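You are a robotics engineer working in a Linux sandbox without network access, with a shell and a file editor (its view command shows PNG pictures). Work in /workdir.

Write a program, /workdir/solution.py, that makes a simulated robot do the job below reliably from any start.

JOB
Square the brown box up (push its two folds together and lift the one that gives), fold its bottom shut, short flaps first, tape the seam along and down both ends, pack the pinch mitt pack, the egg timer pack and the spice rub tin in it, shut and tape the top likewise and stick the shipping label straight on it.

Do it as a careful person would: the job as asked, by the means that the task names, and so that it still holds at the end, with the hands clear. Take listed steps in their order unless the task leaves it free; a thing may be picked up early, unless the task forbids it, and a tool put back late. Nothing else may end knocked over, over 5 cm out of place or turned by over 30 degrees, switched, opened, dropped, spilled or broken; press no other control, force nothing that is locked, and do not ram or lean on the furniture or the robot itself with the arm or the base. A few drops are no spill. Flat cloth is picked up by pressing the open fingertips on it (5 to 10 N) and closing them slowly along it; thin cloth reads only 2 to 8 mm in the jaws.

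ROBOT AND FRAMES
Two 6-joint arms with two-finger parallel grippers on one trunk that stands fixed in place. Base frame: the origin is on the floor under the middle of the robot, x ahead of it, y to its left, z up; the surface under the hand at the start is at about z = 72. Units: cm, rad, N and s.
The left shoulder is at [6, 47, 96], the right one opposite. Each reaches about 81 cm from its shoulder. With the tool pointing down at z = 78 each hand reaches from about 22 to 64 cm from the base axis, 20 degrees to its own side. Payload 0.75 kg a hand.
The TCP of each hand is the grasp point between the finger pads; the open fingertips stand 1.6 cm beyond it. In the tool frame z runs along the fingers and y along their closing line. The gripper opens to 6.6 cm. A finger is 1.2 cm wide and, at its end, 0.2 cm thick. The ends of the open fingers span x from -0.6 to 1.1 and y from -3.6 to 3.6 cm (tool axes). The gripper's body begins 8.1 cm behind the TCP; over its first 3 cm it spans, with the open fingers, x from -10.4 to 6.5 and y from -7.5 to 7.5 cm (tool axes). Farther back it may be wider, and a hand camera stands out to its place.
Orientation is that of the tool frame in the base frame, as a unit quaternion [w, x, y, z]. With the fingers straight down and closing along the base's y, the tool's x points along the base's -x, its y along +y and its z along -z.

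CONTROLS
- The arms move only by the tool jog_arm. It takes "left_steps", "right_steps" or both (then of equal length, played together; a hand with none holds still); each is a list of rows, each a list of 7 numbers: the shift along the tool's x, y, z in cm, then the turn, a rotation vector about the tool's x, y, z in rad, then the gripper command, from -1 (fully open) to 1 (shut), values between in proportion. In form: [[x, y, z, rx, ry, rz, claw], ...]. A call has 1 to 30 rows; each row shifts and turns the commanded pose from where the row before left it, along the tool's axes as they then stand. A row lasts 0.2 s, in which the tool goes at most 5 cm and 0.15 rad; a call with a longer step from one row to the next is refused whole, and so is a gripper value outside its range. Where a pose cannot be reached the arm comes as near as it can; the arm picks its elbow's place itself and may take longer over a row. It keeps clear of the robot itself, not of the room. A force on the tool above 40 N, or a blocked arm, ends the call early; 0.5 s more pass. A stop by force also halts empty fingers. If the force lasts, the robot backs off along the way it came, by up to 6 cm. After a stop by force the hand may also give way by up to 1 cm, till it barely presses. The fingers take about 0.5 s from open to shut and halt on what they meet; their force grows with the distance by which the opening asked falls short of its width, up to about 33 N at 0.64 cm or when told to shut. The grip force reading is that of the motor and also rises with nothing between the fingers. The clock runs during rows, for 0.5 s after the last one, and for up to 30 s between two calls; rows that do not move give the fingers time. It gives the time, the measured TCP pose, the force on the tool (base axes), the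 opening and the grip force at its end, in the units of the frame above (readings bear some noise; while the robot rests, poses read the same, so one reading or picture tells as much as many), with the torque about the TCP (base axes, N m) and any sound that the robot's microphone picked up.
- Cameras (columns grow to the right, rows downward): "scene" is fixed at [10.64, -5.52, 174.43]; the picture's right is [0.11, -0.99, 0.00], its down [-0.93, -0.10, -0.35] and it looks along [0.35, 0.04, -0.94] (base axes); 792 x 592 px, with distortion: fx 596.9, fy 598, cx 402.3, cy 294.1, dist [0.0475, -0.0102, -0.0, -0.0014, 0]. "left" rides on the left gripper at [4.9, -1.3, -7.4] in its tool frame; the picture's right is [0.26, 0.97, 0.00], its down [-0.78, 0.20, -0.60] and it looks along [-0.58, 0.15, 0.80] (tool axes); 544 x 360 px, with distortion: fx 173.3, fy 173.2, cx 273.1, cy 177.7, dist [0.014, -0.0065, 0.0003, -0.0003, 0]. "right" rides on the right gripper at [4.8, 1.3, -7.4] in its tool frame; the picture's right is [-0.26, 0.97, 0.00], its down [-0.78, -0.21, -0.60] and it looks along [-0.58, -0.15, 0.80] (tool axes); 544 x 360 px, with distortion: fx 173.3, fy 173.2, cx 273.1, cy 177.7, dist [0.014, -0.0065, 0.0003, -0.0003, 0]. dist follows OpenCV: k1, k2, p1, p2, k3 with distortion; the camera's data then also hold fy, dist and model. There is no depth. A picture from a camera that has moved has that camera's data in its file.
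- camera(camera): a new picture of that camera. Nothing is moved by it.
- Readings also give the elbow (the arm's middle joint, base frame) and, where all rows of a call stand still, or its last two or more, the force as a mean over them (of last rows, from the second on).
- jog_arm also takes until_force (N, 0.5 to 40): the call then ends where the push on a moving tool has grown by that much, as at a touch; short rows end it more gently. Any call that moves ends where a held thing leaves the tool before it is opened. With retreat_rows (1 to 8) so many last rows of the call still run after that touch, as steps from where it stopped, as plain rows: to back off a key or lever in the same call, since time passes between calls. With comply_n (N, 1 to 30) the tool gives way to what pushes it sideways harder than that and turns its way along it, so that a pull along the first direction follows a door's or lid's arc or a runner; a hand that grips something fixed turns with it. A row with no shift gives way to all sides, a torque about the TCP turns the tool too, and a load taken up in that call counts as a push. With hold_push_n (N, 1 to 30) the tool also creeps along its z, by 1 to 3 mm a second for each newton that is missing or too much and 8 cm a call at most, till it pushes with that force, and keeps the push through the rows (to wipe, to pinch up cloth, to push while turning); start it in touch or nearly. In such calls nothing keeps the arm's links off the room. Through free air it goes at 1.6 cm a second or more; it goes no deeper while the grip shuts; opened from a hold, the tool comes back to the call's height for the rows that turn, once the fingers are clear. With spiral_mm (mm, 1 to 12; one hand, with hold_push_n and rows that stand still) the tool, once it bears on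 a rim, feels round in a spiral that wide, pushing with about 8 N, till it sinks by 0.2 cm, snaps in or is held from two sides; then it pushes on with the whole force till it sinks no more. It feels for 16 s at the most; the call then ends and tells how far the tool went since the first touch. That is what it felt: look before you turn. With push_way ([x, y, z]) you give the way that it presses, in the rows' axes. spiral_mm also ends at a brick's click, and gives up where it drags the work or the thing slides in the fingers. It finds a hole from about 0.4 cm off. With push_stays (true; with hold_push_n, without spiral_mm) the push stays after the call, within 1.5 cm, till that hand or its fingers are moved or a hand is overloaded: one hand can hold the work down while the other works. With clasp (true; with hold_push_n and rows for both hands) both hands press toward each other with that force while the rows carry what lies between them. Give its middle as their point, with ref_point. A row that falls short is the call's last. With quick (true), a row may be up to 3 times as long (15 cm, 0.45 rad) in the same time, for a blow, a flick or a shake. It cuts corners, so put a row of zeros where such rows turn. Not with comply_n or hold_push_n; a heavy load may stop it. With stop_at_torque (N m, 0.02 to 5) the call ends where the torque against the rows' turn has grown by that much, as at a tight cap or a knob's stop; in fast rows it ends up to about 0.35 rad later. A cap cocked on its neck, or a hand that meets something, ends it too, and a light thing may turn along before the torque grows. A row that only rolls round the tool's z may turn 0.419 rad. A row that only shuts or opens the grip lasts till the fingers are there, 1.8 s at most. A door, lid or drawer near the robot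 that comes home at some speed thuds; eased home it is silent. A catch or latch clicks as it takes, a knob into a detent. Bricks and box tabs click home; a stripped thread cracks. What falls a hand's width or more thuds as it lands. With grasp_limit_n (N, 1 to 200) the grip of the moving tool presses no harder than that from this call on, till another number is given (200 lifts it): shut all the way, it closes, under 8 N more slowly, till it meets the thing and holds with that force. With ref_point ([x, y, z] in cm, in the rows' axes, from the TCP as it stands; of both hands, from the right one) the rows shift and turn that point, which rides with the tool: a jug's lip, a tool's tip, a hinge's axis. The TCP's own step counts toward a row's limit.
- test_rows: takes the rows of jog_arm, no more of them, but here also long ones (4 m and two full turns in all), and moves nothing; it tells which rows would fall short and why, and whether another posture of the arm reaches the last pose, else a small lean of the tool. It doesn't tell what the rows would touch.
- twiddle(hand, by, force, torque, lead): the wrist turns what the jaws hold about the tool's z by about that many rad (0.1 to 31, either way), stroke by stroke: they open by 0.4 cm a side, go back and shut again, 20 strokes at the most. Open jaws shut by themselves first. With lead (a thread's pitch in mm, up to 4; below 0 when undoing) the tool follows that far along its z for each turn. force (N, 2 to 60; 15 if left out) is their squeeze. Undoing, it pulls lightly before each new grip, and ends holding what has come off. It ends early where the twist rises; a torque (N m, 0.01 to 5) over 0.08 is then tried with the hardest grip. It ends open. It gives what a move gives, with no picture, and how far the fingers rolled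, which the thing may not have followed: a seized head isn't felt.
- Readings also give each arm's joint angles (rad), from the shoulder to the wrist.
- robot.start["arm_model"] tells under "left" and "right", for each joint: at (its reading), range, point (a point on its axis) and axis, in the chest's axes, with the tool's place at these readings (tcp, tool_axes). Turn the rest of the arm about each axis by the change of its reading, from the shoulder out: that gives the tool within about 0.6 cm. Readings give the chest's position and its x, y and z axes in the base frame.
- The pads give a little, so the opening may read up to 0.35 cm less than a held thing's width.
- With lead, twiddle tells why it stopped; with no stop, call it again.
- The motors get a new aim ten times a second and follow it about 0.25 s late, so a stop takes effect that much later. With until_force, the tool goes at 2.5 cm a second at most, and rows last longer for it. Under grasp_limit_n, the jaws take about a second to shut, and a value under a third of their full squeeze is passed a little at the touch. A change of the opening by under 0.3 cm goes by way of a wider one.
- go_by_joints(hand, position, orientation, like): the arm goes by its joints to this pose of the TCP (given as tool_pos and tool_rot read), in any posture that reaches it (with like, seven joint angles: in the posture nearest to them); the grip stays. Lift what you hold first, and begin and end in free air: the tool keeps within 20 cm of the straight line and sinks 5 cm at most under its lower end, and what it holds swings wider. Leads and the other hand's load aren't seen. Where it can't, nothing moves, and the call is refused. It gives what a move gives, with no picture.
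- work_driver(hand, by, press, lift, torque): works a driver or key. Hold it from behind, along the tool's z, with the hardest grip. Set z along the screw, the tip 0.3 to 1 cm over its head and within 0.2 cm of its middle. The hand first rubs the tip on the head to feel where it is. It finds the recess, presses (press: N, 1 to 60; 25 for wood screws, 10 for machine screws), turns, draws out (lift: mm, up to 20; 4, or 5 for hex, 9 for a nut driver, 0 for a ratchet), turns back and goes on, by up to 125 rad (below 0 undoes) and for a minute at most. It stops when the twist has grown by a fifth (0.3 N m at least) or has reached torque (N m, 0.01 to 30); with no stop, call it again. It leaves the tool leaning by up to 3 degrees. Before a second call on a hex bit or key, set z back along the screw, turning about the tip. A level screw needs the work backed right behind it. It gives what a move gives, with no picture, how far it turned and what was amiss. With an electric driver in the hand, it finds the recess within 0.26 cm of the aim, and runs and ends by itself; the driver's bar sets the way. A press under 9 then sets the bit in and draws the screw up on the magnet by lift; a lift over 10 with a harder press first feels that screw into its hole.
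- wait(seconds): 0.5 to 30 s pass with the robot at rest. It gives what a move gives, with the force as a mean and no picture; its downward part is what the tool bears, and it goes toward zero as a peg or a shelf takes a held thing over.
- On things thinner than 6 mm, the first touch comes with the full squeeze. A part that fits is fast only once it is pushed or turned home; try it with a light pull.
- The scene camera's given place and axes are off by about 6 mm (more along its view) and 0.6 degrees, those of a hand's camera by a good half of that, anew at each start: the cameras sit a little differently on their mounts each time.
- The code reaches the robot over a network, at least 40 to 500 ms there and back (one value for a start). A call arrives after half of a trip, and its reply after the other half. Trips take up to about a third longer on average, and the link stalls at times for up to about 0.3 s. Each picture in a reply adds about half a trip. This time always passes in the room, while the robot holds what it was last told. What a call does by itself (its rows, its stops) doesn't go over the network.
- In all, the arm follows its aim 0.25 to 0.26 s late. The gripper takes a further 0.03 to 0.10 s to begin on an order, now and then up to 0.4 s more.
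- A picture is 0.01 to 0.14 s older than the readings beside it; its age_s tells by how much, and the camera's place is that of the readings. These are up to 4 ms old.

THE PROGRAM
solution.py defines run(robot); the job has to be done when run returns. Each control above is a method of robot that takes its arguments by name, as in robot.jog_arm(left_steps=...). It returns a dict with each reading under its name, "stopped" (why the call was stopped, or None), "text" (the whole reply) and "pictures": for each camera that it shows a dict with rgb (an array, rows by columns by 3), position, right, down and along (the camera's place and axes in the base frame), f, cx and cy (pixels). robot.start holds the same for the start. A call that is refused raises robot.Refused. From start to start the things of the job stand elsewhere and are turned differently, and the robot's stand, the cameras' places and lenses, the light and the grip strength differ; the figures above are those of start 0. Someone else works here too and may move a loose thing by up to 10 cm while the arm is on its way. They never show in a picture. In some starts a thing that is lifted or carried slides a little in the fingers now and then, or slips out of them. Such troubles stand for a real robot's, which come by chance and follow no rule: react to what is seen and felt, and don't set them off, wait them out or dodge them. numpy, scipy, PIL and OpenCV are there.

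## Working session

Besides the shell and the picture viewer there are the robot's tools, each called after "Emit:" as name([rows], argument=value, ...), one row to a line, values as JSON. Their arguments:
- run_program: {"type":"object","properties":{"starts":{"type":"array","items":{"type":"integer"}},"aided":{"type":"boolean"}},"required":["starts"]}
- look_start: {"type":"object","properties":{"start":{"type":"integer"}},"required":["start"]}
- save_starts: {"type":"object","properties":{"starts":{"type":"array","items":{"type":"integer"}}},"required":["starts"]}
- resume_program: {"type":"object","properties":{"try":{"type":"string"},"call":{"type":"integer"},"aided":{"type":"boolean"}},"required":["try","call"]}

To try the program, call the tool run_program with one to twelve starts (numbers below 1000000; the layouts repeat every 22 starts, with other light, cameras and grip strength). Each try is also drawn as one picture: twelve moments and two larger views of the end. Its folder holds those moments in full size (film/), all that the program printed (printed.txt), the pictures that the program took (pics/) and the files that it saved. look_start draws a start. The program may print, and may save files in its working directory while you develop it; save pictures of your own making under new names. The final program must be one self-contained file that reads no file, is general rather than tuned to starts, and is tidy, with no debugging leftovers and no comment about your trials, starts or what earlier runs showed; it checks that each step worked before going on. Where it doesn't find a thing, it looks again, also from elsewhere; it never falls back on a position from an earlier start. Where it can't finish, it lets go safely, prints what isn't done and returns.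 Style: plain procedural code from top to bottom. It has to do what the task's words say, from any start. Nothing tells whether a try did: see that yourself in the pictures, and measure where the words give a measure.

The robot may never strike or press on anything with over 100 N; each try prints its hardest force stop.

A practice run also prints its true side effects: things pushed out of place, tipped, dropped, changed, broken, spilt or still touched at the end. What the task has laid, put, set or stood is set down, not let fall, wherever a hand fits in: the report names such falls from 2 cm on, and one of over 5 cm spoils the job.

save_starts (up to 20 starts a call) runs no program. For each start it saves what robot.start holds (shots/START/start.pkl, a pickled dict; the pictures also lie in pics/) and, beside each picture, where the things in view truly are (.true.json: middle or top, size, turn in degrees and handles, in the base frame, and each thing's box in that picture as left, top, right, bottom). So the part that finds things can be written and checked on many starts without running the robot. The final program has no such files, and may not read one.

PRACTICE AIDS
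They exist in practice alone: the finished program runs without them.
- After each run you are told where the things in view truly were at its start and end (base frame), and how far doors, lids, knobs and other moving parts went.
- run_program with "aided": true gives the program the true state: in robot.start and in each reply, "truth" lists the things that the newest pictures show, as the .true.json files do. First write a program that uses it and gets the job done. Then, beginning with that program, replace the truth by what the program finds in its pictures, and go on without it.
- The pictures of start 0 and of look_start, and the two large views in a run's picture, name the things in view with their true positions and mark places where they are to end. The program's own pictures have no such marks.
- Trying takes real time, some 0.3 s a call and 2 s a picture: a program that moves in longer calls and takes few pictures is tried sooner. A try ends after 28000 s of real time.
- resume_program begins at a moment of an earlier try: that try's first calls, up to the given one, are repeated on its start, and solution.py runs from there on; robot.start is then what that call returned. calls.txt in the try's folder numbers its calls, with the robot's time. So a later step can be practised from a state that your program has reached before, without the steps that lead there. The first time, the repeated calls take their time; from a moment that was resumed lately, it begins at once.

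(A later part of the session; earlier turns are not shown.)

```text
start 86: the program ran to its end; ended at 2069 s after 863 calls; force stops 0; side effects: none; picture: runs/086_start86/film.png
truly, at the start (base frame, cm): brown box middle [28.3, -30.8, 72.2], turned -68.0 degrees; pinch mitt pack middle [36.7, 0.6, 74.4], turned 11.0 degrees; brown box inside top [24.1, -32.5, 80.3], turned -68.0 degrees; egg timer pack middle [34.5, 9.3, 74.2], turned 14.0 degrees; spice rub tin middle [32.2, 18.2, 74.4], turned 14.0 degrees; shipping label middle [53.8, 2.1, 79.5], turned -79.0 degrees; prize tray middle [34.5, 9.3, 72.4], turned 14.0 degrees; brown box left wall middle [26.8, -27.1, 72.8], turned to 2.0 degrees (shut 90.0, open 0.0); brown box left top flap middle [34.9, -23.9, 72.8], turned to 0.0 degrees (shut 90.0, open 0.0); brown box front top flap middle [36.8, -27.5, 72.2], turned to 0.0 degrees (shut 90.0, open 0.0); brown box left bottom flap middle [18.7, -30.3, 72.8], turned to 0.0 degrees (shut 90.0, open 0.0); brown box front bottom flap middle [19.8, -34.2, 72.2], turned to 0.0 degrees (shut 90.0, open 0.0); label feeder middle [56.3, 2.6, 75.7], turned -79.0 degrees; brown box back wall middle [34.2, -45.7, 73.1], turned to 178.0 degrees (shut 90.0, open 0.0); brown box back top flap middle [42.7, -42.3, 73.1], turned to 0.0 degrees (shut 90.0, open 0.0); brown box back bottom flap middle [25.7, -49.1, 73.1], turned to 0.0 degrees (shut 90.0, open 0.0)
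truly, at the end (base frame, cm): brown box middle [42.4, -25.3, 77.2], turned -175.0 degrees; shipping label middle [41.4, -13.0, 82.5], turned -85.0 degrees; brown box right top flap middle [33.6, -17.8, 81.9], turned to 90.0 degrees (shut 90.0, open 0.0); brown box front top flap middle [42.1, -21.3, 82.3], turned to 90.1 degrees (shut 90.0, open 0.0); brown box right wall middle [29.6, -18.2, 77.2], turned to 89.8 degrees (shut 90.0, open 0.0); brown box back top flap middle [41.4, -13.1, 82.3], turned to 90.3 degrees (shut 90.0, open 0.0); brown box left top flap middle [49.8, -16.5, 81.9], turned to 90.0 degrees (shut 90.0, open 0.0); brown box back wall middle [41.0, -9.0, 77.2], turned to 90.2 degrees (shut 90.0, open 0.0); prize tray middle [34.5, 9.4, 72.4], turned 14.0 degrees; red tape gun middle [33.8, -64.7, 74.9], turned 6.0 degrees
truly, parts that move: brown box left wall turns from 90 (shut) to 0 (open) degrees: 2 at the start, 2 to 134.6 on the way, 89.8 at the end; brown box left top flap turns from 90 (shut) to 0 (open) degrees: 0 at the start, 0 to 136.7 on the way, 90 at the end; brown box front top flap turns from 90 (shut) to 0 (open) degrees: 0 at the start, -1.3 to 90.3 on the way, 90.1 at the end; brown box left bottom flap turns from 90 (shut) to 0 (open) degrees: 0 at the start, 0 to 136 on the way, 89.7 at the end; brown box front bottom flap turns from 90 (shut) to 0 (open) degrees: 0 at the start, -0.2 to 90.3 on the way, 90 at the end; brown box back wall turns from 90 (shut) to 0 (open) degrees: 178 at the start, 45.4 to 178 on the way, 90.2 at the end; brown box back top flap turns from 90 (shut) to 0 (open) degrees: 0 at the start, -1.6 to 90.3 on the way, 90.3 at the end; brown box back bottom flap turns from 90 (shut) to 0 (open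) degrees: 0 at the start, -8 to 90.3 on the way, 90 at the end
Trouble: the right hand has no way to do the next step
Trouble: the right hand cannot get at the egg timer pack
The box is packed, taped and labelled.

start 66: the program ran to its end; ended at 1546 s after 677 calls; force stops 0; side effects: none; picture: runs/086_start66/film.png
truly, at the start (base frame, cm): brown box middle [42.2, -10.5, 72.2], turned -104.0 degrees; pinch mitt pack middle [43.0, 27.9, 74.4], turned 145.0 degrees; brown box inside top [37.9, -9.4, 80.3], turned -104.0 degrees; egg timer pack middle [38.3, 20.2, 74.2], turned 148.0 degrees; spice rub tin middle [33.5, 12.4, 74.4], turned 148.0 degrees; shipping label middle [68.7, 14.7, 79.5], turned -86.0 degrees; prize tray middle [38.3, 20.2, 72.4], turned 148.0 degrees; brown box front bottom flap middle [33.3, -8.3, 72.2], turned to -0.0 degrees (shut 90.0, open 0.0); brown box left bottom flap middle [34.7, -4.5, 72.8], turned to 0.0 degrees (shut 90.0, open 0.0); brown box left wall middle [43.2, -6.7, 72.8], turned to 2.0 degrees (shut 90.0, open 0.0); brown box back bottom flap middle [29.4, -23.7, 73.1], turned to 0.0 degrees (shut 90.0, open 0.0); brown box back wall middle [38.2, -26.0, 73.1], turned to 178.0 degrees (shut 90.0, open 0.0); brown box left top flap middle [51.7, -8.8, 72.8], turned to 0.0 degrees (shut 90.0, open 0.0); brown box front top flap middle [51.0, -12.8, 72.2], turned to 0.0 degrees (shut 90.0, open 0.0); brown box back top flap middle [47.0, -28.3, 73.1], turned to 0.0 degrees (shut 90.0, open 0.0); label feeder middle [71.2, 14.9, 75.7], turned -86.0 degrees
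truly, at the end (base frame, cm): brown box middle [40.1, -22.2, 77.2], turned -178.0 degrees; shipping label middle [39.8, -10.0, 82.5], turned -88.0 degrees; brown box front top flap middle [40.0, -18.2, 82.3], turned to 90.1 degrees (shut 90.0, open 0.0); brown box right top flap middle [31.8, -14.3, 81.9], turned to 90.0 degrees (shut 90.0, open 0.0); brown box right wall middle [27.7, -14.4, 77.2], turned to 89.9 degrees (shut 90.0, open 0.0); brown box back top flap middle [39.8, -10.0, 82.3], turned to 90.3 degrees (shut 90.0, open 0.0); brown box left top flap middle [48.0, -13.8, 81.9], turned to 90.0 degrees (shut 90.0, open 0.0); red tape gun middle [42.4, -46.4, 74.9], turned -23.0 degrees; prize tray middle [38.2, 21.0, 72.4], turned 148.0 degrees; brown box back wall middle [39.7, -5.9, 77.2], turned to 90.1 degrees (shut 90.0, open 0.0); brown box left wall middle [52.1, -13.7, 77.2], turned to 89.9 degrees (shut 90.0, open 0.0)
truly, parts that move: brown box front bottom flap turns from 90 (shut) to 0 (open) degrees: -0 at the start, -0.2 to 90.3 on the way, 90 at the end; brown box left bottom flap turns from 90 (shut) to 0 (open) degrees: 0 at the start, 0 to 135.6 on the way, 89.8 at the end; brown box left wall turns from 90 (shut) to 0 (open) degrees: 2 at the start, 2 to 135 on the way, 89.9 at the end; brown box back bottom flap turns from 90 (shut) to 0 (open) degrees: 0 at the start, -9.5 to 90.3 on the way, 90 at the end; brown box back wall turns from 90 (shut) to 0 (open) degrees: 178 at the start, 45 to 178 on the way, 90.1 at the end; brown box left top flap turns from 90 (shut) to 0 (open) degrees: 0 at the start, 0 to 136.3 on the way, 90 at the end; brown box front top flap turns from 90 (shut) to 0 (open) degrees: 0 at the start, -2.1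 to 90.3 on the way, 90.1 at the end; brown box back top flap turns from 90 (shut) to 0 (open) degrees: 0 at the start, -0.5 to 90.3 on the way, 90.3 at the end
The box is packed, taped and labelled.

start 68: the program ran to its end; ended at 1702 s after 792 calls; force stops 1, the hardest at 52 N; side effects: none; picture: runs/086_start68/film.png
truly, at the start (base frame, cm): brown box middle [42.2, -13.0, 72.2], turned -94.0 degrees; pinch mitt pack middle [35.6, 18.2, 74.4], turned -26.0 degrees; brown box inside top [37.7, -12.7, 80.3], turned -94.0 degrees; egg timer pack middle [39.0, 26.5, 74.2], turned -22.0 degrees; spice rub tin middle [42.5, 35.0, 74.4], turned -22.0 degrees; shipping label middle [63.4, 14.7, 79.5], turned -59.0 degrees; prize tray middle [39.0, 26.5, 72.4], turned -22.0 degrees; brown box left bottom flap middle [33.7, -8.4, 72.8], turned to 0.0 degrees (shut 90.0, open 0.0); brown box front bottom flap middle [33.0, -12.4, 72.2], turned to 0.0 degrees (shut 90.0, open 0.0); brown box left wall middle [42.4, -9.0, 72.8], turned to 2.0 degrees (shut 90.0, open 0.0); brown box back bottom flap middle [32.0, -28.3, 73.1], turned to 0.0 degrees (shut 90.0, open 0.0); brown box left top flap middle [51.2, -9.6, 72.8], turned to 0.0 degrees (shut 90.0, open 0.0); brown box back wall middle [41.1, -28.9, 73.1], turned to 178.0 degrees (shut 90.0, open 0.0); brown box front top flap middle [51.3, -13.6, 72.2], turned to 0.0 degrees (shut 90.0, open 0.0); brown box right bottom flap middle [32.1, -32.3, 72.5], turned to -0.0 degrees (shut 90.0, open 0.0); label feeder middle [65.6, 16.0, 75.7], turned -59.0 degrees
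truly, at the end (base frame, cm): brown box middle [41.3, -22.6, 77.2], turned -180.0 degrees; shipping label middle [41.4, -10.1, 82.5], turned -89.0 degrees; brown box front top flap middle [41.3, -18.6, 82.3], turned to 90.2 degrees (shut 90.0, open 0.0); brown box right top flap middle [33.2, -14.5, 81.9], turned to 90.0 degrees (shut 90.0, open 0.0); brown box right wall middle [29.1, -14.5, 77.2], turned to 89.9 degrees (shut 90.0, open 0.0); prize tray middle [39.0, 26.5, 72.4], turned -22.0 degrees; brown box back top flap middle [41.3, -10.3, 82.3], turned to 90.3 degrees (shut 90.0, open 0.0); red tape gun middle [41.1, -52.5, 74.9], turned 30.0 degrees; brown box front bottom flap middle [41.3, -18.6, 72.2], turned to 90.0 degrees (shut 90.0, open 0.0); brown box back wall middle [41.2, -6.3, 77.2], turned to 90.1 degrees (shut 90.0, open 0.0); brown box left wall middle [53.5, -14.4, 77.2], turned to 89.9 degrees (shut 90.0, open 0.0)
truly, parts that move: brown box left bottom flap turns from 90 (shut) to 0 (open) degrees: 0 at the start, 0 to 135.6 on the way, 89.7 at the end; brown box front bottom flap turns from 90 (shut) to 0 (open) degrees: 0 at the start, -0.5 to 90.3 on the way, 90 at the end; brown box left wall turns from 90 (shut) to 0 (open) degrees: 2 at the start, 2 to 135 on the way, 89.9 at the end; brown box back bottom flap turns from 90 (shut) to 0 (open) degrees: 0 at the start, -8 to 90.3 on the way, 90 at the end; brown box left top flap turns from 90 (shut) to 0 (open) degrees: 0 at the start, 0 to 136.6 on the way, 90 at the end; brown box back wall turns from 90 (shut) to 0 (open) degrees: 178 at the start, 45 to 178 on the way, 90.1 at the end; brown box front top flap turns from 90 (shut) to 0 (open) degrees: 0 at the start, -0.5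 to 90.3 on the way, 90.2 at the end; brown box right bottom flap turns from 90 (shut) to 0 (open) degrees: -0 at the start, -0 to 135.9 on the way, 89.7 at the end
Trouble: the tape gun does not get round the near edge
Trouble: a move was stopped: stopped in row 16 (right hand): the force on the tool passed its limit at 52 N (the readings are from after the stop); the commanded pose is now the measured one
The box is packed, taped and labelled.

start 69: the program ran to its end; ended at 1466 s after 693 calls; force stops 0; side effects: none; picture: runs/086_start69/film.png
truly, at the start (base frame, cm): brown box middle [39.9, -10.9, 72.2], turned -73.0 degrees; pinch mitt pack middle [47.4, 15.0, 74.4], turned 37.0 degrees; brown box inside top [35.6, -12.2, 80.3], turned -73.0 degrees; egg timer pack middle [41.5, 21.8, 74.2], turned 41.0 degrees; spice rub tin middle [35.5, 28.8, 74.4], turned 41.0 degrees; shipping label middle [66.6, 18.3, 79.5], turned -83.0 degrees; brown box left bottom flap middle [30.3, -9.6, 72.8], turned to 0.0 degrees (shut 90.0, open 0.0); brown box front bottom flap middle [31.1, -13.6, 72.2], turned to 0.0 degrees (shut 90.0, open 0.0); brown box left wall middle [38.7, -7.0, 72.8], turned to 2.0 degrees (shut 90.0, open 0.0); prize tray middle [41.5, 21.8, 72.4], turned 41.0 degrees; brown box left top flap middle [47.0, -4.4, 72.8], turned to 0.0 degrees (shut 90.0, open 0.0); brown box front top flap middle [48.6, -8.1, 72.2], turned to 0.0 degrees (shut 90.0, open 0.0); brown box back bottom flap middle [35.9, -28.8, 73.1], turned to 0.0 degrees (shut 90.0, open 0.0); brown box back wall middle [44.6, -26.1, 73.1], turned to 178.0 degrees (shut 90.0, open 0.0); brown box right bottom flap middle [37.5, -32.6, 72.5],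 turned to -0.0 degrees (shut 90.0, open 0.0); brown box back top flap middle [53.4, -23.4, 73.1], turned to 0.0 degrees (shut 90.0, open 0.0)
truly, at the end (base frame, cm): brown box middle [41.7, -22.0, 77.2], turned -178.0 degrees; shipping label middle [41.2, -9.9, 82.5], turned -87.0 degrees; brown box front top flap middle [41.6, -17.9, 82.3], turned to 90.1 degrees (shut 90.0, open 0.0); brown box right top flap middle [33.3, -14.1, 81.9], turned to 90.0 degrees (shut 90.0, open 0.0); brown box right wall middle [29.2, -14.3, 77.2], turned to 89.9 degrees (shut 90.0, open 0.0); brown box back top flap middle [41.2, -9.7, 82.3], turned to 90.3 degrees (shut 90.0, open 0.0); prize tray middle [41.5, 21.8, 72.4], turned 41.0 degrees; red tape gun middle [42.6, -49.6, 74.9], turned -9.0 degrees; brown box back wall middle [41.1, -5.6, 77.2], turned to 90.1 degrees (shut 90.0, open 0.0); brown box left wall middle [53.6, -13.3, 77.2], turned to 89.9 degrees (shut 90.0, open 0.0)
truly, parts that move: brown box left bottom flap turns from 90 (shut) to 0 (open) degrees: 0 at the start, 0 to 136.2 on the way, 89.7 at the end; brown box front bottom flap turns from 90 (shut) to 0 (open) degrees: 0 at the start, 0 to 90.3 on the way, 90 at the end; brown box left wall turns from 90 (shut) to 0 (open) degrees: 2 at the start, 2 to 135 on the way, 89.9 at the end; brown box left top flap turns from 90 (shut) to 0 (open) degrees: 0 at the start, 0 to 136.2 on the way, 90 at the end; brown box front top flap turns from 90 (shut) to 0 (open) degrees: 0 at the start, -1.6 to 90.3 on the way, 90.1 at the end; brown box back bottom flap turns from 90 (shut) to 0 (open) degrees: 0 at the start, -8.8 to 90.3 on the way, 90 at the end; brown box back wall turns from 90 (shut) to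 0 (open) degrees: 178 at the start, 45 to 178 on the way, 90.1 at the end; brown box right bottom flap turns from 90 (shut) to 0 (open) degrees: -0 at the start, -0 to 136.1 on the way, 89.7 at the end
The box is packed, taped and labelled.

start 72: the program ran to its end; ended at 1520 s after 678 calls; force stops 0; side effects: none; picture: runs/086_start72/film.png
truly, at the start (base frame, cm): brown box middle [41.3, -8.5, 72.2], turned -90.0 degrees; pinch mitt pack middle [52.5, 29.0, 74.4], turned 77.0 degrees; brown box inside top [36.8, -8.5, 80.3], turned -90.0 degrees; egg timer pack middle [43.6, 30.5, 74.2], turned 81.0 degrees; spice rub tin middle [34.5, 32.0, 74.4], turned 81.0 degrees; shipping label middle [64.7, 21.0, 79.5], turned -90.0 degrees; brown box left wall middle [41.3, -4.5, 72.8], turned to 2.0 degrees (shut 90.0, open 0.0); brown box left bottom flap middle [32.6, -4.5, 72.8], turned to 0.0 degrees (shut 90.0, open 0.0); brown box front bottom flap middle [32.2, -8.5, 72.2], turned to 0.0 degrees (shut 90.0, open 0.0); brown box left top flap middle [50.0, -4.5, 72.8], turned to 0.0 degrees (shut 90.0, open 0.0); brown box front top flap middle [50.4, -8.5, 72.2], turned to 0.0 degrees (shut 90.0, open 0.0); brown box back wall middle [41.3, -24.5, 73.1], turned to 178.0 degrees (shut 90.0, open 0.0); brown box back bottom flap middle [32.2, -24.5, 73.1], turned to 0.0 degrees (shut 90.0, open 0.0); brown box back top flap middle [50.4, -24.5, 73.1], turned to 0.0 degrees (shut 90.0, open 0.0); prize tray middle [43.6, 30.5, 72.4], turned 81.0 degrees; box leaflet middle [75.3, -11.0, 85.3], turned -90.0 degrees
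truly, at the end (base frame, cm): brown box middle [41.4, -22.3, 77.2], turned -180.0 degrees; shipping label middle [41.3, -17.6, 82.5], turned -89.0 degrees; brown box front top flap middle [41.4, -18.3, 82.3], turned to 90.3 degrees (shut 90.0, open 0.0); brown box right top flap middle [33.3, -14.1, 81.9], turned to 90.0 degrees (shut 90.0, open 0.0); brown box right wall middle [29.2, -14.1, 77.2], turned to 89.8 degrees (shut 90.0, open 0.0); brown box back top flap middle [41.4, -10.0, 82.3], turned to 90.1 degrees (shut 90.0, open 0.0); red tape gun middle [43.7, -44.4, 74.9], turned 4.0 degrees; prize tray middle [43.6, 30.5, 72.4], turned 81.0 degrees; brown box left top flap middle [49.5, -14.1, 81.9], turned to 90.0 degrees (shut 90.0, open 0.0); brown box back wall middle [41.4, -6.0, 77.2], turned to 90.2 degrees (shut 90.0, open 0.0); brown box left wall middle [53.6, -14.1, 77.2], turned to 89.8 degrees (shut 90.0, open 0.0)
truly, parts that move: brown box left wall turns from 90 (shut) to 0 (open) degrees: 2 at the start, 2 to 135 on the way, 89.8 at the end; brown box left bottom flap turns from 90 (shut) to 0 (open) degrees: 0 at the start, 0 to 136 on the way, 89.7 at the end; brown box front bottom flap turns from 90 (shut) to 0 (open) degrees: 0 at the start, 0 to 90.3 on the way, 90 at the end; brown box left top flap turns from 90 (shut) to 0 (open) degrees: 0 at the start, 0 to 136.2 on the way, 90 at the end; brown box front top flap turns from 90 (shut) to 0 (open) degrees: 0 at the start, -0.8 to 90.3 on the way, 90.3 at the end; brown box back wall turns from 90 (shut) to 0 (open) degrees: 178 at the start, 45 to 178 on the way, 90.2 at the end; brown box back bottom flap turns from 90 (shut) to 0 (open) degrees: 0 at the start, -7.4 to 90.3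 on the way, 90 at the end; brown box back top flap turns from 90 (shut) to 0 (open) degrees: 0 at the start, -1.1 to 90.3 on the way, 90.1 at the end
The box is packed, taped and labelled.

start 73: the program ran to its end; ended at 1638 s after 691 calls; force stops 0; side effects: none; picture: runs/086_start73/film.png
truly, at the start (base frame, cm): brown box middle [42.1, -8.7, 72.2], turned -81.0 degrees; pinch mitt pack middle [48.2, 15.9, 74.4], turned 35.0 degrees; brown box inside top [37.7, -9.4, 80.3], turned -81.0 degrees; egg timer pack middle [42.6, 23.0, 74.2], turned 38.0 degrees; spice rub tin middle [37.0, 30.2, 74.4], turned 38.0 degrees; shipping label middle [66.0, 17.3, 79.5], turned -78.0 degrees; brown box left bottom flap middle [32.8, -6.1, 72.8], turned to 0.0 degrees (shut 90.0, open 0.0); brown box front bottom flap middle [33.1, -10.2, 72.2], turned to 0.0 degrees (shut 90.0, open 0.0); brown box left wall middle [41.4, -4.7, 72.8], turned to 2.0 degrees (shut 90.0, open 0.0); brown box back bottom flap middle [35.6, -25.9, 73.1], turned to 0.0 degrees (shut 90.0, open 0.0); prize tray middle [42.6, 23.0, 72.4], turned 38.0 degrees; brown box back wall middle [44.7, -24.5, 73.1], turned to 178.0 degrees (shut 90.0, open 0.0); brown box left top flap middle [50.1, -3.3, 72.8], turned to 0.0 degrees (shut 90.0, open 0.0); brown box front top flap middle [51.1, -7.2, 72.2], turned to 0.0 degrees (shut 90.0, open 0.0); brown box back top flap middle [53.7, -23.0, 73.1], turned to 0.0 degrees (shut 90.0, open 0.0); label feeder middle [68.5, 17.9, 75.7], turned -78.0 degrees
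truly, at the end (base frame, cm): brown box middle [40.8, -22.5, 77.2], turned -179.0 degrees; shipping label middle [40.6, -10.1, 82.5], turned -87.0 degrees; brown box front top flap middle [40.7, -18.4, 82.3], turned to 90.1 degrees (shut 90.0, open 0.0); brown box right top flap middle [32.5, -14.5, 81.9], turned to 90.0 degrees (shut 90.0, open 0.0); brown box right wall middle [28.5, -14.6, 77.2], turned to 89.9 degrees (shut 90.0, open 0.0); brown box back top flap middle [40.6, -10.2, 82.3], turned to 90.3 degrees (shut 90.0, open 0.0); red tape gun middle [42.5, -44.6, 74.9], turned 6.0 degrees; brown box left top flap middle [48.8, -14.2, 81.9], turned to 90.0 degrees (shut 90.0, open 0.0); prize tray middle [42.6, 23.0, 72.4], turned 38.0 degrees; brown box back wall middle [40.5, -6.1, 77.2], turned to 90.1 degrees (shut 90.0, open 0.0); brown box left wall middle [52.8, -14.1, 77.2], turned to 89.9 degrees (shut 90.0, open 0.0)
truly, parts that move: brown box left bottom flap turns from 90 (shut) to 0 (open) degrees: 0 at the start, 0 to 136.1 on the way, 89.7 at the end; brown box front bottom flap turns from 90 (shut) to 0 (open) degrees: 0 at the start, -0.1 to 90.3 on the way, 90 at the end; brown box left wall turns from 90 (shut) to 0 (open) degrees: 2 at the start, 2 to 135 on the way, 89.9 at the end; brown box back bottom flap turns from 90 (shut) to 0 (open) degrees: 0 at the start, -9.3 to 90.3 on the way, 90 at the end; brown box back wall turns from 90 (shut) to 0 (open) degrees: 178 at the start, 45 to 178 on the way, 90.1 at the end; brown box left top flap turns from 90 (shut) to 0 (open) degrees: 0 at the start, 0 to 136.4 on the way, 90 at the end; brown box front top flap turns from 90 (shut) to 0 (open) degrees: 0 at the start, -1.1 to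 90.3 on the way, 90.1 at the end; brown box back top flap turns from 90 (shut) to 0 (open) degrees: 0 at the start, -1.5 to 90.3 on the way, 90.3 at the end
The box is packed, taped and labelled.

start 76: the program ran to its end; ended at 1475 s after 692 calls; force stops 0; side effects: none; picture: runs/086_start76/film.png
truly, at the start (base frame, cm): pinch mitt pack middle [45.2, 24.9, 74.4], turned 136.0 degrees; brown box inside top [27.2, -18.3, 80.3], turned -64.0 degrees; egg timer pack middle [39.4, 18.0, 74.2], turned 140.0 degrees; spice rub tin middle [33.4, 11.0, 74.4], turned 140.0 degrees; shipping label middle [61.3, 15.7, 79.5], turned -102.0 degrees; prize tray middle [39.4, 18.0, 72.4], turned 140.0 degrees; brown box left wall middle [29.5, -12.8, 72.8], turned to 2.0 degrees (shut 90.0, open 0.0); brown box left top flap middle [37.4, -9.0, 72.8], turned to 0.0 degrees (shut 90.0, open 0.0); brown box front top flap middle [39.5, -12.4, 72.2], turned to 0.0 degrees (shut 90.0, open 0.0); brown box left bottom flap middle [21.6, -16.5, 72.8], turned to 0.0 degrees (shut 90.0, open 0.0); brown box front bottom flap middle [23.0, -20.3, 72.2], turned to 0.0 degrees (shut 90.0, open 0.0); label feeder middle [63.8, 15.2, 75.7], turned -102.0 degrees; brown box back wall middle [38.1, -30.8, 73.1], turned to 178.0 degrees (shut 90.0, open 0.0); brown box back top flap middle [46.4, -26.9, 73.1], turned to 0.0 degrees (shut 90.0, open 0.0); brown box back bottom flap middle [29.9, -34.7, 73.1], turned to 0.0 degrees (shut 90.0, open 0.0); box leaflet middle [67.7, -15.8, 85.3], turned -92.0 degrees
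truly, at the end (base frame, cm): brown box middle [41.3, -22.4, 77.2], turned -178.0 degrees; shipping label middle [41.1, -17.6, 82.5], turned -87.0 degrees; brown box front top flap middle [41.1, -18.3, 82.3], turned to 90.2 degrees (shut 90.0, open 0.0); brown box right top flap middle [32.8, -14.5, 81.9], turned to 89.9 degrees (shut 90.0, open 0.0); brown box right wall middle [28.7, -14.7, 77.2], turned to 89.7 degrees (shut 90.0, open 0.0); brown box back top flap middle [40.7, -10.1, 82.3], turned to 90.1 degrees (shut 90.0, open 0.0); brown box left top flap middle [49.0, -13.9, 81.9], turned to 89.9 degrees (shut 90.0, open 0.0); red tape gun middle [39.4, -53.9, 74.9], turned 18.0 degrees; prize tray middle [39.4, 18.0, 72.4], turned 140.0 degrees; brown box back wall middle [40.6, -6.0, 77.2], turned to 90.3 degrees (shut 90.0, open 0.0); brown box left wall middle [53.1, -13.7, 77.2], turned to 89.7 degrees (shut 90.0, open 0.0)
truly, parts that move: brown box left wall turns from 90 (shut) to 0 (open) degrees: 2 at the start, 2 to 135 on the way, 89.7 at the end; brown box left top flap turns from 90 (shut) to 0 (open) degrees: 0 at the start, 0 to 136.4 on the way, 89.9 at the end; brown box front top flap turns from 90 (shut) to 0 (open) degrees: 0 at the start, -1.1 to 90.3 on the way, 90.2 at the end; brown box left bottom flap turns from 90 (shut) to 0 (open) degrees: 0 at the start, 0 to 136.5 on the way, 89.7 at the end; brown box front bottom flap turns from 90 (shut) to 0 (open) degrees: 0 at the start, -0.2 to 90.3 on the way, 90 at the end; brown box back wall turns from 90 (shut) to 0 (open) degrees: 178 at the start, 45 to 178 on the way, 90.3 at the end; brown box back top flap turns from 90 (shut) to 0 (open) degrees: 0 at the start, -1.3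 to 90.3 on the way, 90.1 at the end; brown box back bottom flap turns from 90 (shut) to 0 (open) degrees: 0 at the start, -8.1 to 90.3 on the way, 90 at the end
The box is packed, taped and labelled.

start 78: the program ran to its end; ended at 1894 s after 819 calls; force stops 1, the hardest at 58 N; side effects: none; picture: runs/086_start78/film.png
truly, at the start (base frame, cm): brown box middle [47.3, -7.3, 72.2], turned -91.0 degrees; pinch mitt pack middle [34.5, 31.2, 74.4], turned -147.0 degrees; brown box inside top [42.9, -7.2, 80.3], turned -91.0 degrees; egg timer pack middle [39.9, 24.0, 74.2], turned -144.0 degrees; spice rub tin middle [45.3, 16.5, 74.4], turned -144.0 degrees; shipping label middle [63.6, 13.2, 79.5], turned -77.0 degrees; brown box left bottom flap middle [38.6, -3.1, 72.8], turned to 0.0 degrees (shut 90.0, open 0.0); brown box front bottom flap middle [38.2, -7.1, 72.2], turned to 0.0 degrees (shut 90.0, open 0.0); brown box left wall middle [47.4, -3.2, 72.8], turned to 2.0 degrees (shut 90.0, open 0.0); brown box back bottom flap middle [38.0, -23.1, 73.1], turned to 0.0 degrees (shut 90.0, open 0.0); prize tray middle [39.9, 24.0, 72.4], turned -144.0 degrees; brown box back wall middle [47.1, -23.2, 73.1], turned to 178.0 degrees (shut 90.0, open 0.0); brown box left top flap middle [56.1, -3.4, 72.8], turned to 0.0 degrees (shut 90.0, open 0.0); brown box front top flap middle [56.5, -7.4, 72.2], turned to 0.0 degrees (shut 90.0, open 0.0); brown box back top flap middle [56.2, -23.4, 73.1], turned to 0.0 degrees (shut 90.0, open 0.0); label feeder middle [66.1, 13.8, 75.7], turned -77.0 degrees
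truly, at the end (base frame, cm): brown box middle [40.8, -22.6, 77.2], turned -178.0 degrees; shipping label middle [40.4, -10.1, 82.5], turned -85.0 degrees; brown box front top flap middle [40.7, -18.5, 82.3], turned to 90.1 degrees (shut 90.0, open 0.0); brown box right top flap middle [32.4, -14.7, 81.9], turned to 90.0 degrees (shut 90.0, open 0.0); brown box right wall middle [28.4, -14.8, 77.2], turned to 89.9 degrees (shut 90.0, open 0.0); brown box back top flap middle [40.4, -10.3, 82.3], turned to 90.3 degrees (shut 90.0, open 0.0); brown box left top flap middle [48.7, -14.2, 81.9], turned to 90.0 degrees (shut 90.0, open 0.0); prize tray middle [39.9, 24.0, 72.4], turned -144.0 degrees; red tape gun middle [42.5, -46.4, 74.9], turned -18.0 degrees; brown box back wall middle [40.3, -6.3, 77.2], turned to 90.1 degrees (shut 90.0, open 0.0); brown box left wall middle [52.7, -14.1, 77.2], turned to 89.9 degrees (shut 90.0, open 0.0)
truly, parts that move: brown box left bottom flap turns from 90 (shut) to 0 (open) degrees: 0 at the start, 0 to 136 on the way, 89.8 at the end; brown box front bottom flap turns from 90 (shut) to 0 (open) degrees: 0 at the start, -0.3 to 90.3 on the way, 90 at the end; brown box left wall turns from 90 (shut) to 0 (open) degrees: 2 at the start, 2 to 135 on the way, 89.9 at the end; brown box back bottom flap turns from 90 (shut) to 0 (open) degrees: 0 at the start, -3.5 to 90.3 on the way, 90 at the end; brown box back wall turns from 90 (shut) to 0 (open) degrees: 178 at the start, 45 to 178 on the way, 90.1 at the end; brown box left top flap turns from 90 (shut) to 0 (open) degrees: 0 at the start, 0 to 136.3 on the way, 90 at the end; brown box front top flap turns from 90 (shut) to 0 (open) degrees: 0 at the start, -0.8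 to 90.3 on the way, 90.1 at the end; brown box back top flap turns from 90 (shut) to 0 (open) degrees: 0 at the start, -1.6 to 90.3 on the way, 90.3 at the end
Trouble: the tape gun does not get round the near edge
Trouble: a move was stopped: stopped in row 13 (right hand): the force on the tool passed its limit at 58 N (the readings are from after the stop); the commanded pose is now the measured one
Trouble: the egg timer pack is not properly in the right hand
The box is packed, taped and labelled.

start 79: the program ran to its end; ended at 1481 s after 712 calls; force stops 0; side effects: none; picture: runs/086_start79/film.png
truly, at the start (base frame, cm): brown box middle [44.0, -11.8, 72.2], turned -112.0 degrees; pinch mitt pack middle [33.4, 18.0, 74.4], turned -101.0 degrees; brown box inside top [39.9, -10.1, 80.3], turned -112.0 degrees; egg timer pack middle [42.3, 16.8, 74.2], turned -98.0 degrees; spice rub tin middle [51.5, 15.5, 74.4], turned -98.0 degrees; shipping label middle [65.9, 12.0, 79.5], turned -74.0 degrees; brown box front bottom flap middle [35.6, -8.3, 72.2], turned to -0.0 degrees (shut 90.0, open 0.0); brown box left bottom flap middle [37.4, -4.8, 72.8], turned to 0.1 degrees (shut 90.0, open 0.0); brown box back bottom flap middle [29.5, -23.1, 73.1], turned to 0.1 degrees (shut 90.0, open 0.0); brown box left wall middle [45.5, -8.1, 72.8], turned to 2.0 degrees (shut 90.0, open 0.0); prize tray middle [42.3, 16.8, 72.4], turned -98.0 degrees; brown box back wall middle [37.9, -26.6, 73.1], turned to 178.0 degrees (shut 90.0, open 0.0); brown box right bottom flap middle [28.3, -27.0, 72.4], turned to -0.1 degrees (shut 90.0, open 0.0); brown box left top flap middle [53.6, -11.4, 72.8], turned to 0.1 degrees (shut 90.0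, open 0.0); brown box front top flap middle [52.5, -15.3, 72.2], turned to -0.0 degrees (shut 90.0, open 0.0); brown box back top flap middle [46.4, -30.1, 73.1], turned to 0.1 degrees (shut 90.0, open 0.0)
truly, at the end (base frame, cm): brown box middle [41.1, -22.2, 77.2], turned -178.0 degrees; shipping label middle [40.4, -10.3, 82.6], turned -87.0 degrees; brown box front top flap middle [40.9, -18.1, 82.3], turned to 90.1 degrees (shut 90.0, open 0.0); brown box right top flap middle [32.7, -14.3, 81.9], turned to 90.0 degrees (shut 90.0, open 0.0); brown box right wall middle [28.6, -14.4, 77.2], turned to 89.9 degrees (shut 90.0, open 0.0); brown box back top flap middle [40.6, -9.9, 82.3], turned to 90.3 degrees (shut 90.0, open 0.0); prize tray middle [42.3, 16.8, 72.4], turned -98.0 degrees; brown box back wall middle [40.5, -5.8, 77.2], turned to 90.1 degrees (shut 90.0, open 0.0); red tape gun middle [43.0, -58.4, 74.9], turned 7.0 degrees; brown box back bottom flap middle [40.6, -9.9, 72.2], turned to 90.0 degrees (shut 90.0, open 0.0)
truly, parts that move: brown box front bottom flap turns from 90 (shut) to 0 (open) degrees: -0 at the start, -0.3 to 90.3 on the way, 90 at the end; brown box left bottom flap turns from 90 (shut) to 0 (open) degrees: 0.1 at the start, 0.1 to 136 on the way, 89.7 at the end; brown box back bottom flap turns from 90 (shut) to 0 (open) degrees: 0.1 at the start, -9 to 90.3 on the way, 90 at the end; brown box left wall turns from 90 (shut) to 0 (open) degrees: 2 at the start, 2 to 135 on the way, 89.9 at the end; brown box back wall turns from 90 (shut) to 0 (open) degrees: 178 at the start, 45 to 178 on the way, 90.1 at the end; brown box right bottom flap turns from 90 (shut) to 0 (open) degrees: -0.1 at the start, -0.1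 to 136 on the way, 89.7 at the end; brown box left top flap turns from 90 (shut) to 0 (open) degrees: 0.1 at the start, 0 to 136.3 on the way, 90 at the end; brown box front top flap turns from 90 (shut) to 0 (open) degrees: -0 at the start, -0.9 to 90.3 on the way, 90.1 at the end
The box is packed, taped and labelled.
```

```bash
cd /workdir; dev/R 086 260; echo; grep -H "   tape [0-9]" runs/086_start{83,71,86,66,68}/log.txt | sed 's/runs.086_start//; s/.log.txt//' | cut -c1-150
```

```text
086_start66: END call 677 t1546 cpu 62 | The box is packed, taped and labelled. | rips end seam end end seam end  | [ 1.01 0.21 -0.12 0. 0.36] 
086_start68: END call 792 t1702 cpu 71 | The box is packed, taped and labelled. | rips end seam end end seam end seam end  | [1.01 0.15 0.05 0.25 0.4 ] 
     step 15 TROUBLE 607 Trouble the tape gun does not get round the near edge [tape_seam, draw_tape]
     step 15 TROUBLE 614 Trouble a move was stopped: stopped in row 16 right hand: the force on the tool passed its limit at 52 N the readings are from after the stop; the commanded pose is now the measured one [move]
086_start69: END call 693 t1466 cpu 65 | The box is packed, taped and labelled. | rips end seam end end seam end  | [ 1.01 0.23 0.21 -0.22 0.39] 
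086_start70: END call 153 t349 cpu 29 | Not done: square the box up; stand the box upside down; fold | rips  | [0.99 0.41] 
     step 2 TROUBLE 90 Trouble a move was stopped: stopped in row 3 left hand: the force on the tool passed its limit at 40 N the readings are from after the stop; the commanded pose is now the measured one [open_box, square_up, settle, move]
     step 2 TROUBLE 117 Trouble a move was stopped: stopped in row 3 left hand: the force on the tool passed its limit at 40 N the readings are from after the stop; the commanded pose is now the measured one [open_box, square_up, settle, move]
     step 2 TROUBLE 146 Trouble a move was stopped: stopped in row 2 left hand: the force on the tool passed its limit at 41 N the readings are from after the stop; the commanded pose is now the measured one [open_box, square_up, settle, move]
086_start71: END call 846 t1893 cpu 81 | The box is packed, taped and labelled. | rips end seam end end seam end  | [ 0.96 0.11 -0.32 0.08 0.74] 
     step 2 TROUBLE 133 Trouble the right hand has no way to do the next step [open_box, square_up, choose]
086_start72: END call 678 t1520 cpu 62 | The box is packed, taped and labelled. | rips end seam end end seam end  | [ 1.01 0.14 -0.08 0.23 0.48] 
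086_start73: END call 691 t1638 cpu 65 | The box is packed, taped and labelled. | rips end seam end end seam end  | [1.01 0.19 0.05 0.48 1.61] 
086_start76: END call 692 t1475 cpu 64 | The box is packed, taped and labelled. | rips end seam end end seam end  | [1.01 0.15 0.14 0.5 0.84] 
086_start78: END call 819 t1894 cpu 72 | The box is packed, taped and labelled. | rips end seam end seam end end seam end  | [ 1. 0.21 -0. 0.45 3.76] 
     step 6 TROUBLE 259 Trouble the tape gun does not get round the near edge [tape_seam, draw_tape]
     step 6 TROUBLE 266 Trouble a move was stopped: stopped in row 13 right hand: the force on the tool passed its limit at 58 N the readings are from after the stop; the commanded pose is now the measured one [move]
     step 11 TROUBLE 528 Trouble the egg timer pack is not properly in the right hand [<lambda>, pack, put_in, take_thing, check_grip]
086_start79: END call 712 t1481 cpu 68 | The box is packed, taped and labelled. | rips end seam end end seam end  | [ 0.83 0.21 -0.41 -0.18 0.5 ] 
086_start83: END call 777 t1598 cpu 69 | The box is packed, taped and labelled. | rips end seam end end seam end  | [ 0.99 0.15 -0.09 -0.26 -1.45] 
     step 10 TROUBLE 428 Trouble a move was stopped: stopped in row 7 right hand: the held thing left the tool; the commanded pose is now the measured one [<lambda>, pack, put_in, take_thing, move]
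086_start86: END call 863 t2069 cpu 106 | The box is packed, taped and labelled. | rips end seam end end seam end  | [ 1. 0.32 0.27 0.13 -0.6 ] 
     step 2 TROUBLE 143 Trouble the right hand has no way to do the next step [open_box, square_up, choose]
     step 11 TROUBLE 577 Trouble the right hand cannot get at the egg timer pack [<lambda>, pack, put_in, take_thing, hover_over, above]

83:   tape 317 [-0.03 -0.   -0.01] 85 82 80 78 79 80 81 | 24 36 46 56 68 75 81 87 93 97 96 99 |
83:   tape 319 [-0.04 -0.02 -0.  ] 0 0 0 0 0 0 0 | 71 68 60 51 32 14 18 27 26 22 22 22 |
83:   tape 321 [-0.04  0.06 -0.  ] 78 74 71 72 69 67 69 | 73 67 63 0 0 0 0 0 0 0 0 0 |
83:   tape 323 [-0.06  0.01  0.  ] 0 0 0 0 0 0 0 | 0 0 0 81 78 79 81 78 79 78 77 0 |
83:   tape 724 [-0.15 -0.03 -0.  ] 67 66 67 67 67 12 55 | 19 31 40 52 58 57 56 51 40 26 15 36 |
83:   tape 726 [ 0.02 -0.06  0.  ] 0 0 0 0 0 0 0 | 71 68 59 44 23 12 24 28 22 22 29 27 |
83:   tape 728 [-0.08 -0.01  0.  ] 49 45 44 45 45 20 25 | 72 69 66 0 0 0 0 0 0 0 0 0 |
83:   tape 730 [-0.09 -0.08  0.01] 0 0 0 0 0 0 0 | 0 0 0 79 81 80 78 79 79 78 75 0 |
71:   tape 421 [ 0.02  0.07 -0.01] 83 81 81 76 74 76 76 | 38 50 62 74 84 90 93 96 97 98 97 103 |
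71:   tape 423 [-0.04  0.03 -0.  ] 0 0 0 0 0 0 0 | 72 70 62 53 35 14 19 31 30 30 32 33 |
71:   tape 425 [ 0.01  0.15 -0.  ] 77 70 70 68 66 68 66 | 73 66 64 0 0 0 0 0 0 0 0 0 |
71:   tape 427 [-0.03  0.14  0.  ] 0 0 0 0 0 0 0 | 0 0 0 80 77 80 80 77 77 74 77 0 |
71:   tape 795 [-0.1   0.06 -0.01] 64 63 64 68 65 63 61 | 37 49 61 76 82 82 82 75 66 53 22 26 |
71:   tape 797 [ 0.01  0.03 -0.  ] 0 0 0 0 0 0 0 | 73 70 63 46 25 13 29 34 34 35 43 47 |
71:   tape 799 [-0.05  0.13 -0.01] 53 47 42 42 39 33 30 | 69 66 62 0 0 0 0 0 0 0 0 0 |
71:   tape 801 [-0.08  0.15 -0.  ] 0 0 0 0 0 0 0 | 0 0 0 81 81 80 79 80 76 77 74 0 |
86:   tape 451 [-0.02  0.14 -0.01] 52 49 49 47 47 43 38 | 32 29 27 27 25 25 28 30 32 36 38 35 |
86:   tape 453 [0.01 0.11 0.  ] 0 0 0 0 0 0 0 | 74 70 63 56 40 30 27 24 29 31 35 38 |
86:   tape 455 [ 0.01  0.09 -0.01] 52 52 53 51 53 50 47 | 71 71 66 0 0 0 0 0 0 0 0 0 |
86:   tape 457 [-0.07  0.05 -0.01] 0 0 0 0 0 0 0 | 0 0 0 79 77 78 80 78 79 74 75 0 |
86:   tape 814 [-0.1   0.12 -0.01] 38 37 39 40 38 37 45 | 41 39 40 41 43 46 50 52 53 53 55 40 |
86:   tape 816 [ 0.08  0.06 -0.  ] 0 0 0 0 0 0 0 | 74 70 64 52 41 31 30 29 33 35 36 44 |
86:   tape 818 [-0.04  0.04 -0.01] 28 28 30 30 29 28 27 | 76 72 72 0 0 0 0 0 0 0 0 0 |
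86:   tape 820 [-0.01 -0.01 -0.  ] 0 0 0 0 0 0 0 | 0 0 0 0 81 81 82 80 79 78 76 0 |
66:   tape 286 [-0.06 -0.01 -0.01] 85 82 79 79 81 79 80 | 22 28 37 48 56 65 70 75 79 82 81 87 |
66:   tape 288 [-0.03  0.02 -0.  ] 0 0 0 0 0 0 0 | 72 70 63 54 38 18 14 24 23 22 18 15 |
66:   tape 290 [-0.03  0.01 -0.  ] 76 75 70 71 71 73 72 | 73 71 66 0 0 0 0 0 0 0 0 0 |
66:   tape 292 [-0.05  0.09 -0.  ] 0 0 0 0 0 0 0 | 0 0 0 79 78 80 80 78 78 76 78 0 |
66:   tape 629 [-0.16 -0.05 -0.01] 65 65 65 65 66 63 58 | 20 30 41 53 62 66 65 66 61 50 32 20 |
66:   tape 631 [ 0.04 -0.03 -0.  ] 0 0 0 0 0 0 0 | 73 71 63 49 32 12 21 23 22 21 26 26 |
66:   tape 633 [-0.06 -0.06 -0.  ] 53 47 42 40 37 34 31 | 72 68 65 0 0 0 0 0 0 0 0 0 |
66:   tape 635 [-0.02 -0.01  0.  ] 0 0 0 0 0 0 0 | 0 0 0 79 81 80 81 80 78 79 77 0 |
68:   tape 269 [-0.1  -0.04 -0.01] 66 61 55 49 43 35 31 | 21 30 44 57 70 77 82 88 88 88 86 87 |
68:   tape 271 [-0.03 -0.02 -0.  ] 0 0 0 0 0 0 0 | 72 71 62 48 30 13 19 23 19 18 21 23 |
68:   tape 273 [-0.14 -0.09 -0.  ] 46 44 41 40 39 39 43 | 72 70 65 0 0 0 0 0 0 0 0 0 |
68:   tape 275 [-0.23 -0.06 -0.  ] 0 0 0 0 0 0 0 | 0 0 0 0 79 80 82 80 79 77 76 0 |
68:   tape 631 [-0.   -0.02 -0.01] 12 12 9 8 7 7 7 | 1 0 1 2 2 2 2 3 7 70 67 71 |
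68:   tape 633 [0.15 0.01 0.  ] 0 0 0 0 0 0 0 | 2 1 0 3 3 2 1 2 2 29 33 24 |
68:   tape 635 [-0.02 -0.05  0.  ] 9 6 4 4 4 2 3 | 1 1 1 0 0 0 0 0 0 0 0 0 |
68:   tape 637 [-0.07 -0.01  0.  ] 0 0 0 0 0 0 0 | 0 0 0 0 1 0 1 2 1 78 77 0 |
68:   tape 740 [-0.19 -0.04 -0.01] 36 40 36 33 37 40 43 | 14 24 39 51 54 55 53 46 28 15 50 38 |
68:   tape 742 [-0.11 -0.    0.  ] 0 0 0 0 0 0 0 | 75 70 62 47 25 12 20 21 14 19 26 29 |
68:   tape 744 [-0.18 -0.07 -0.  ] 27 28 26 25 26 24 23 | 75 69 66 0 0 0 0 0 0 0 0 0 |
68:   tape 746 [-0.14 -0.04  0.  ] 0 0 0 0 0 0 0 | 0 0 0 0 81 83 79 79 80 77 76 0 |
```

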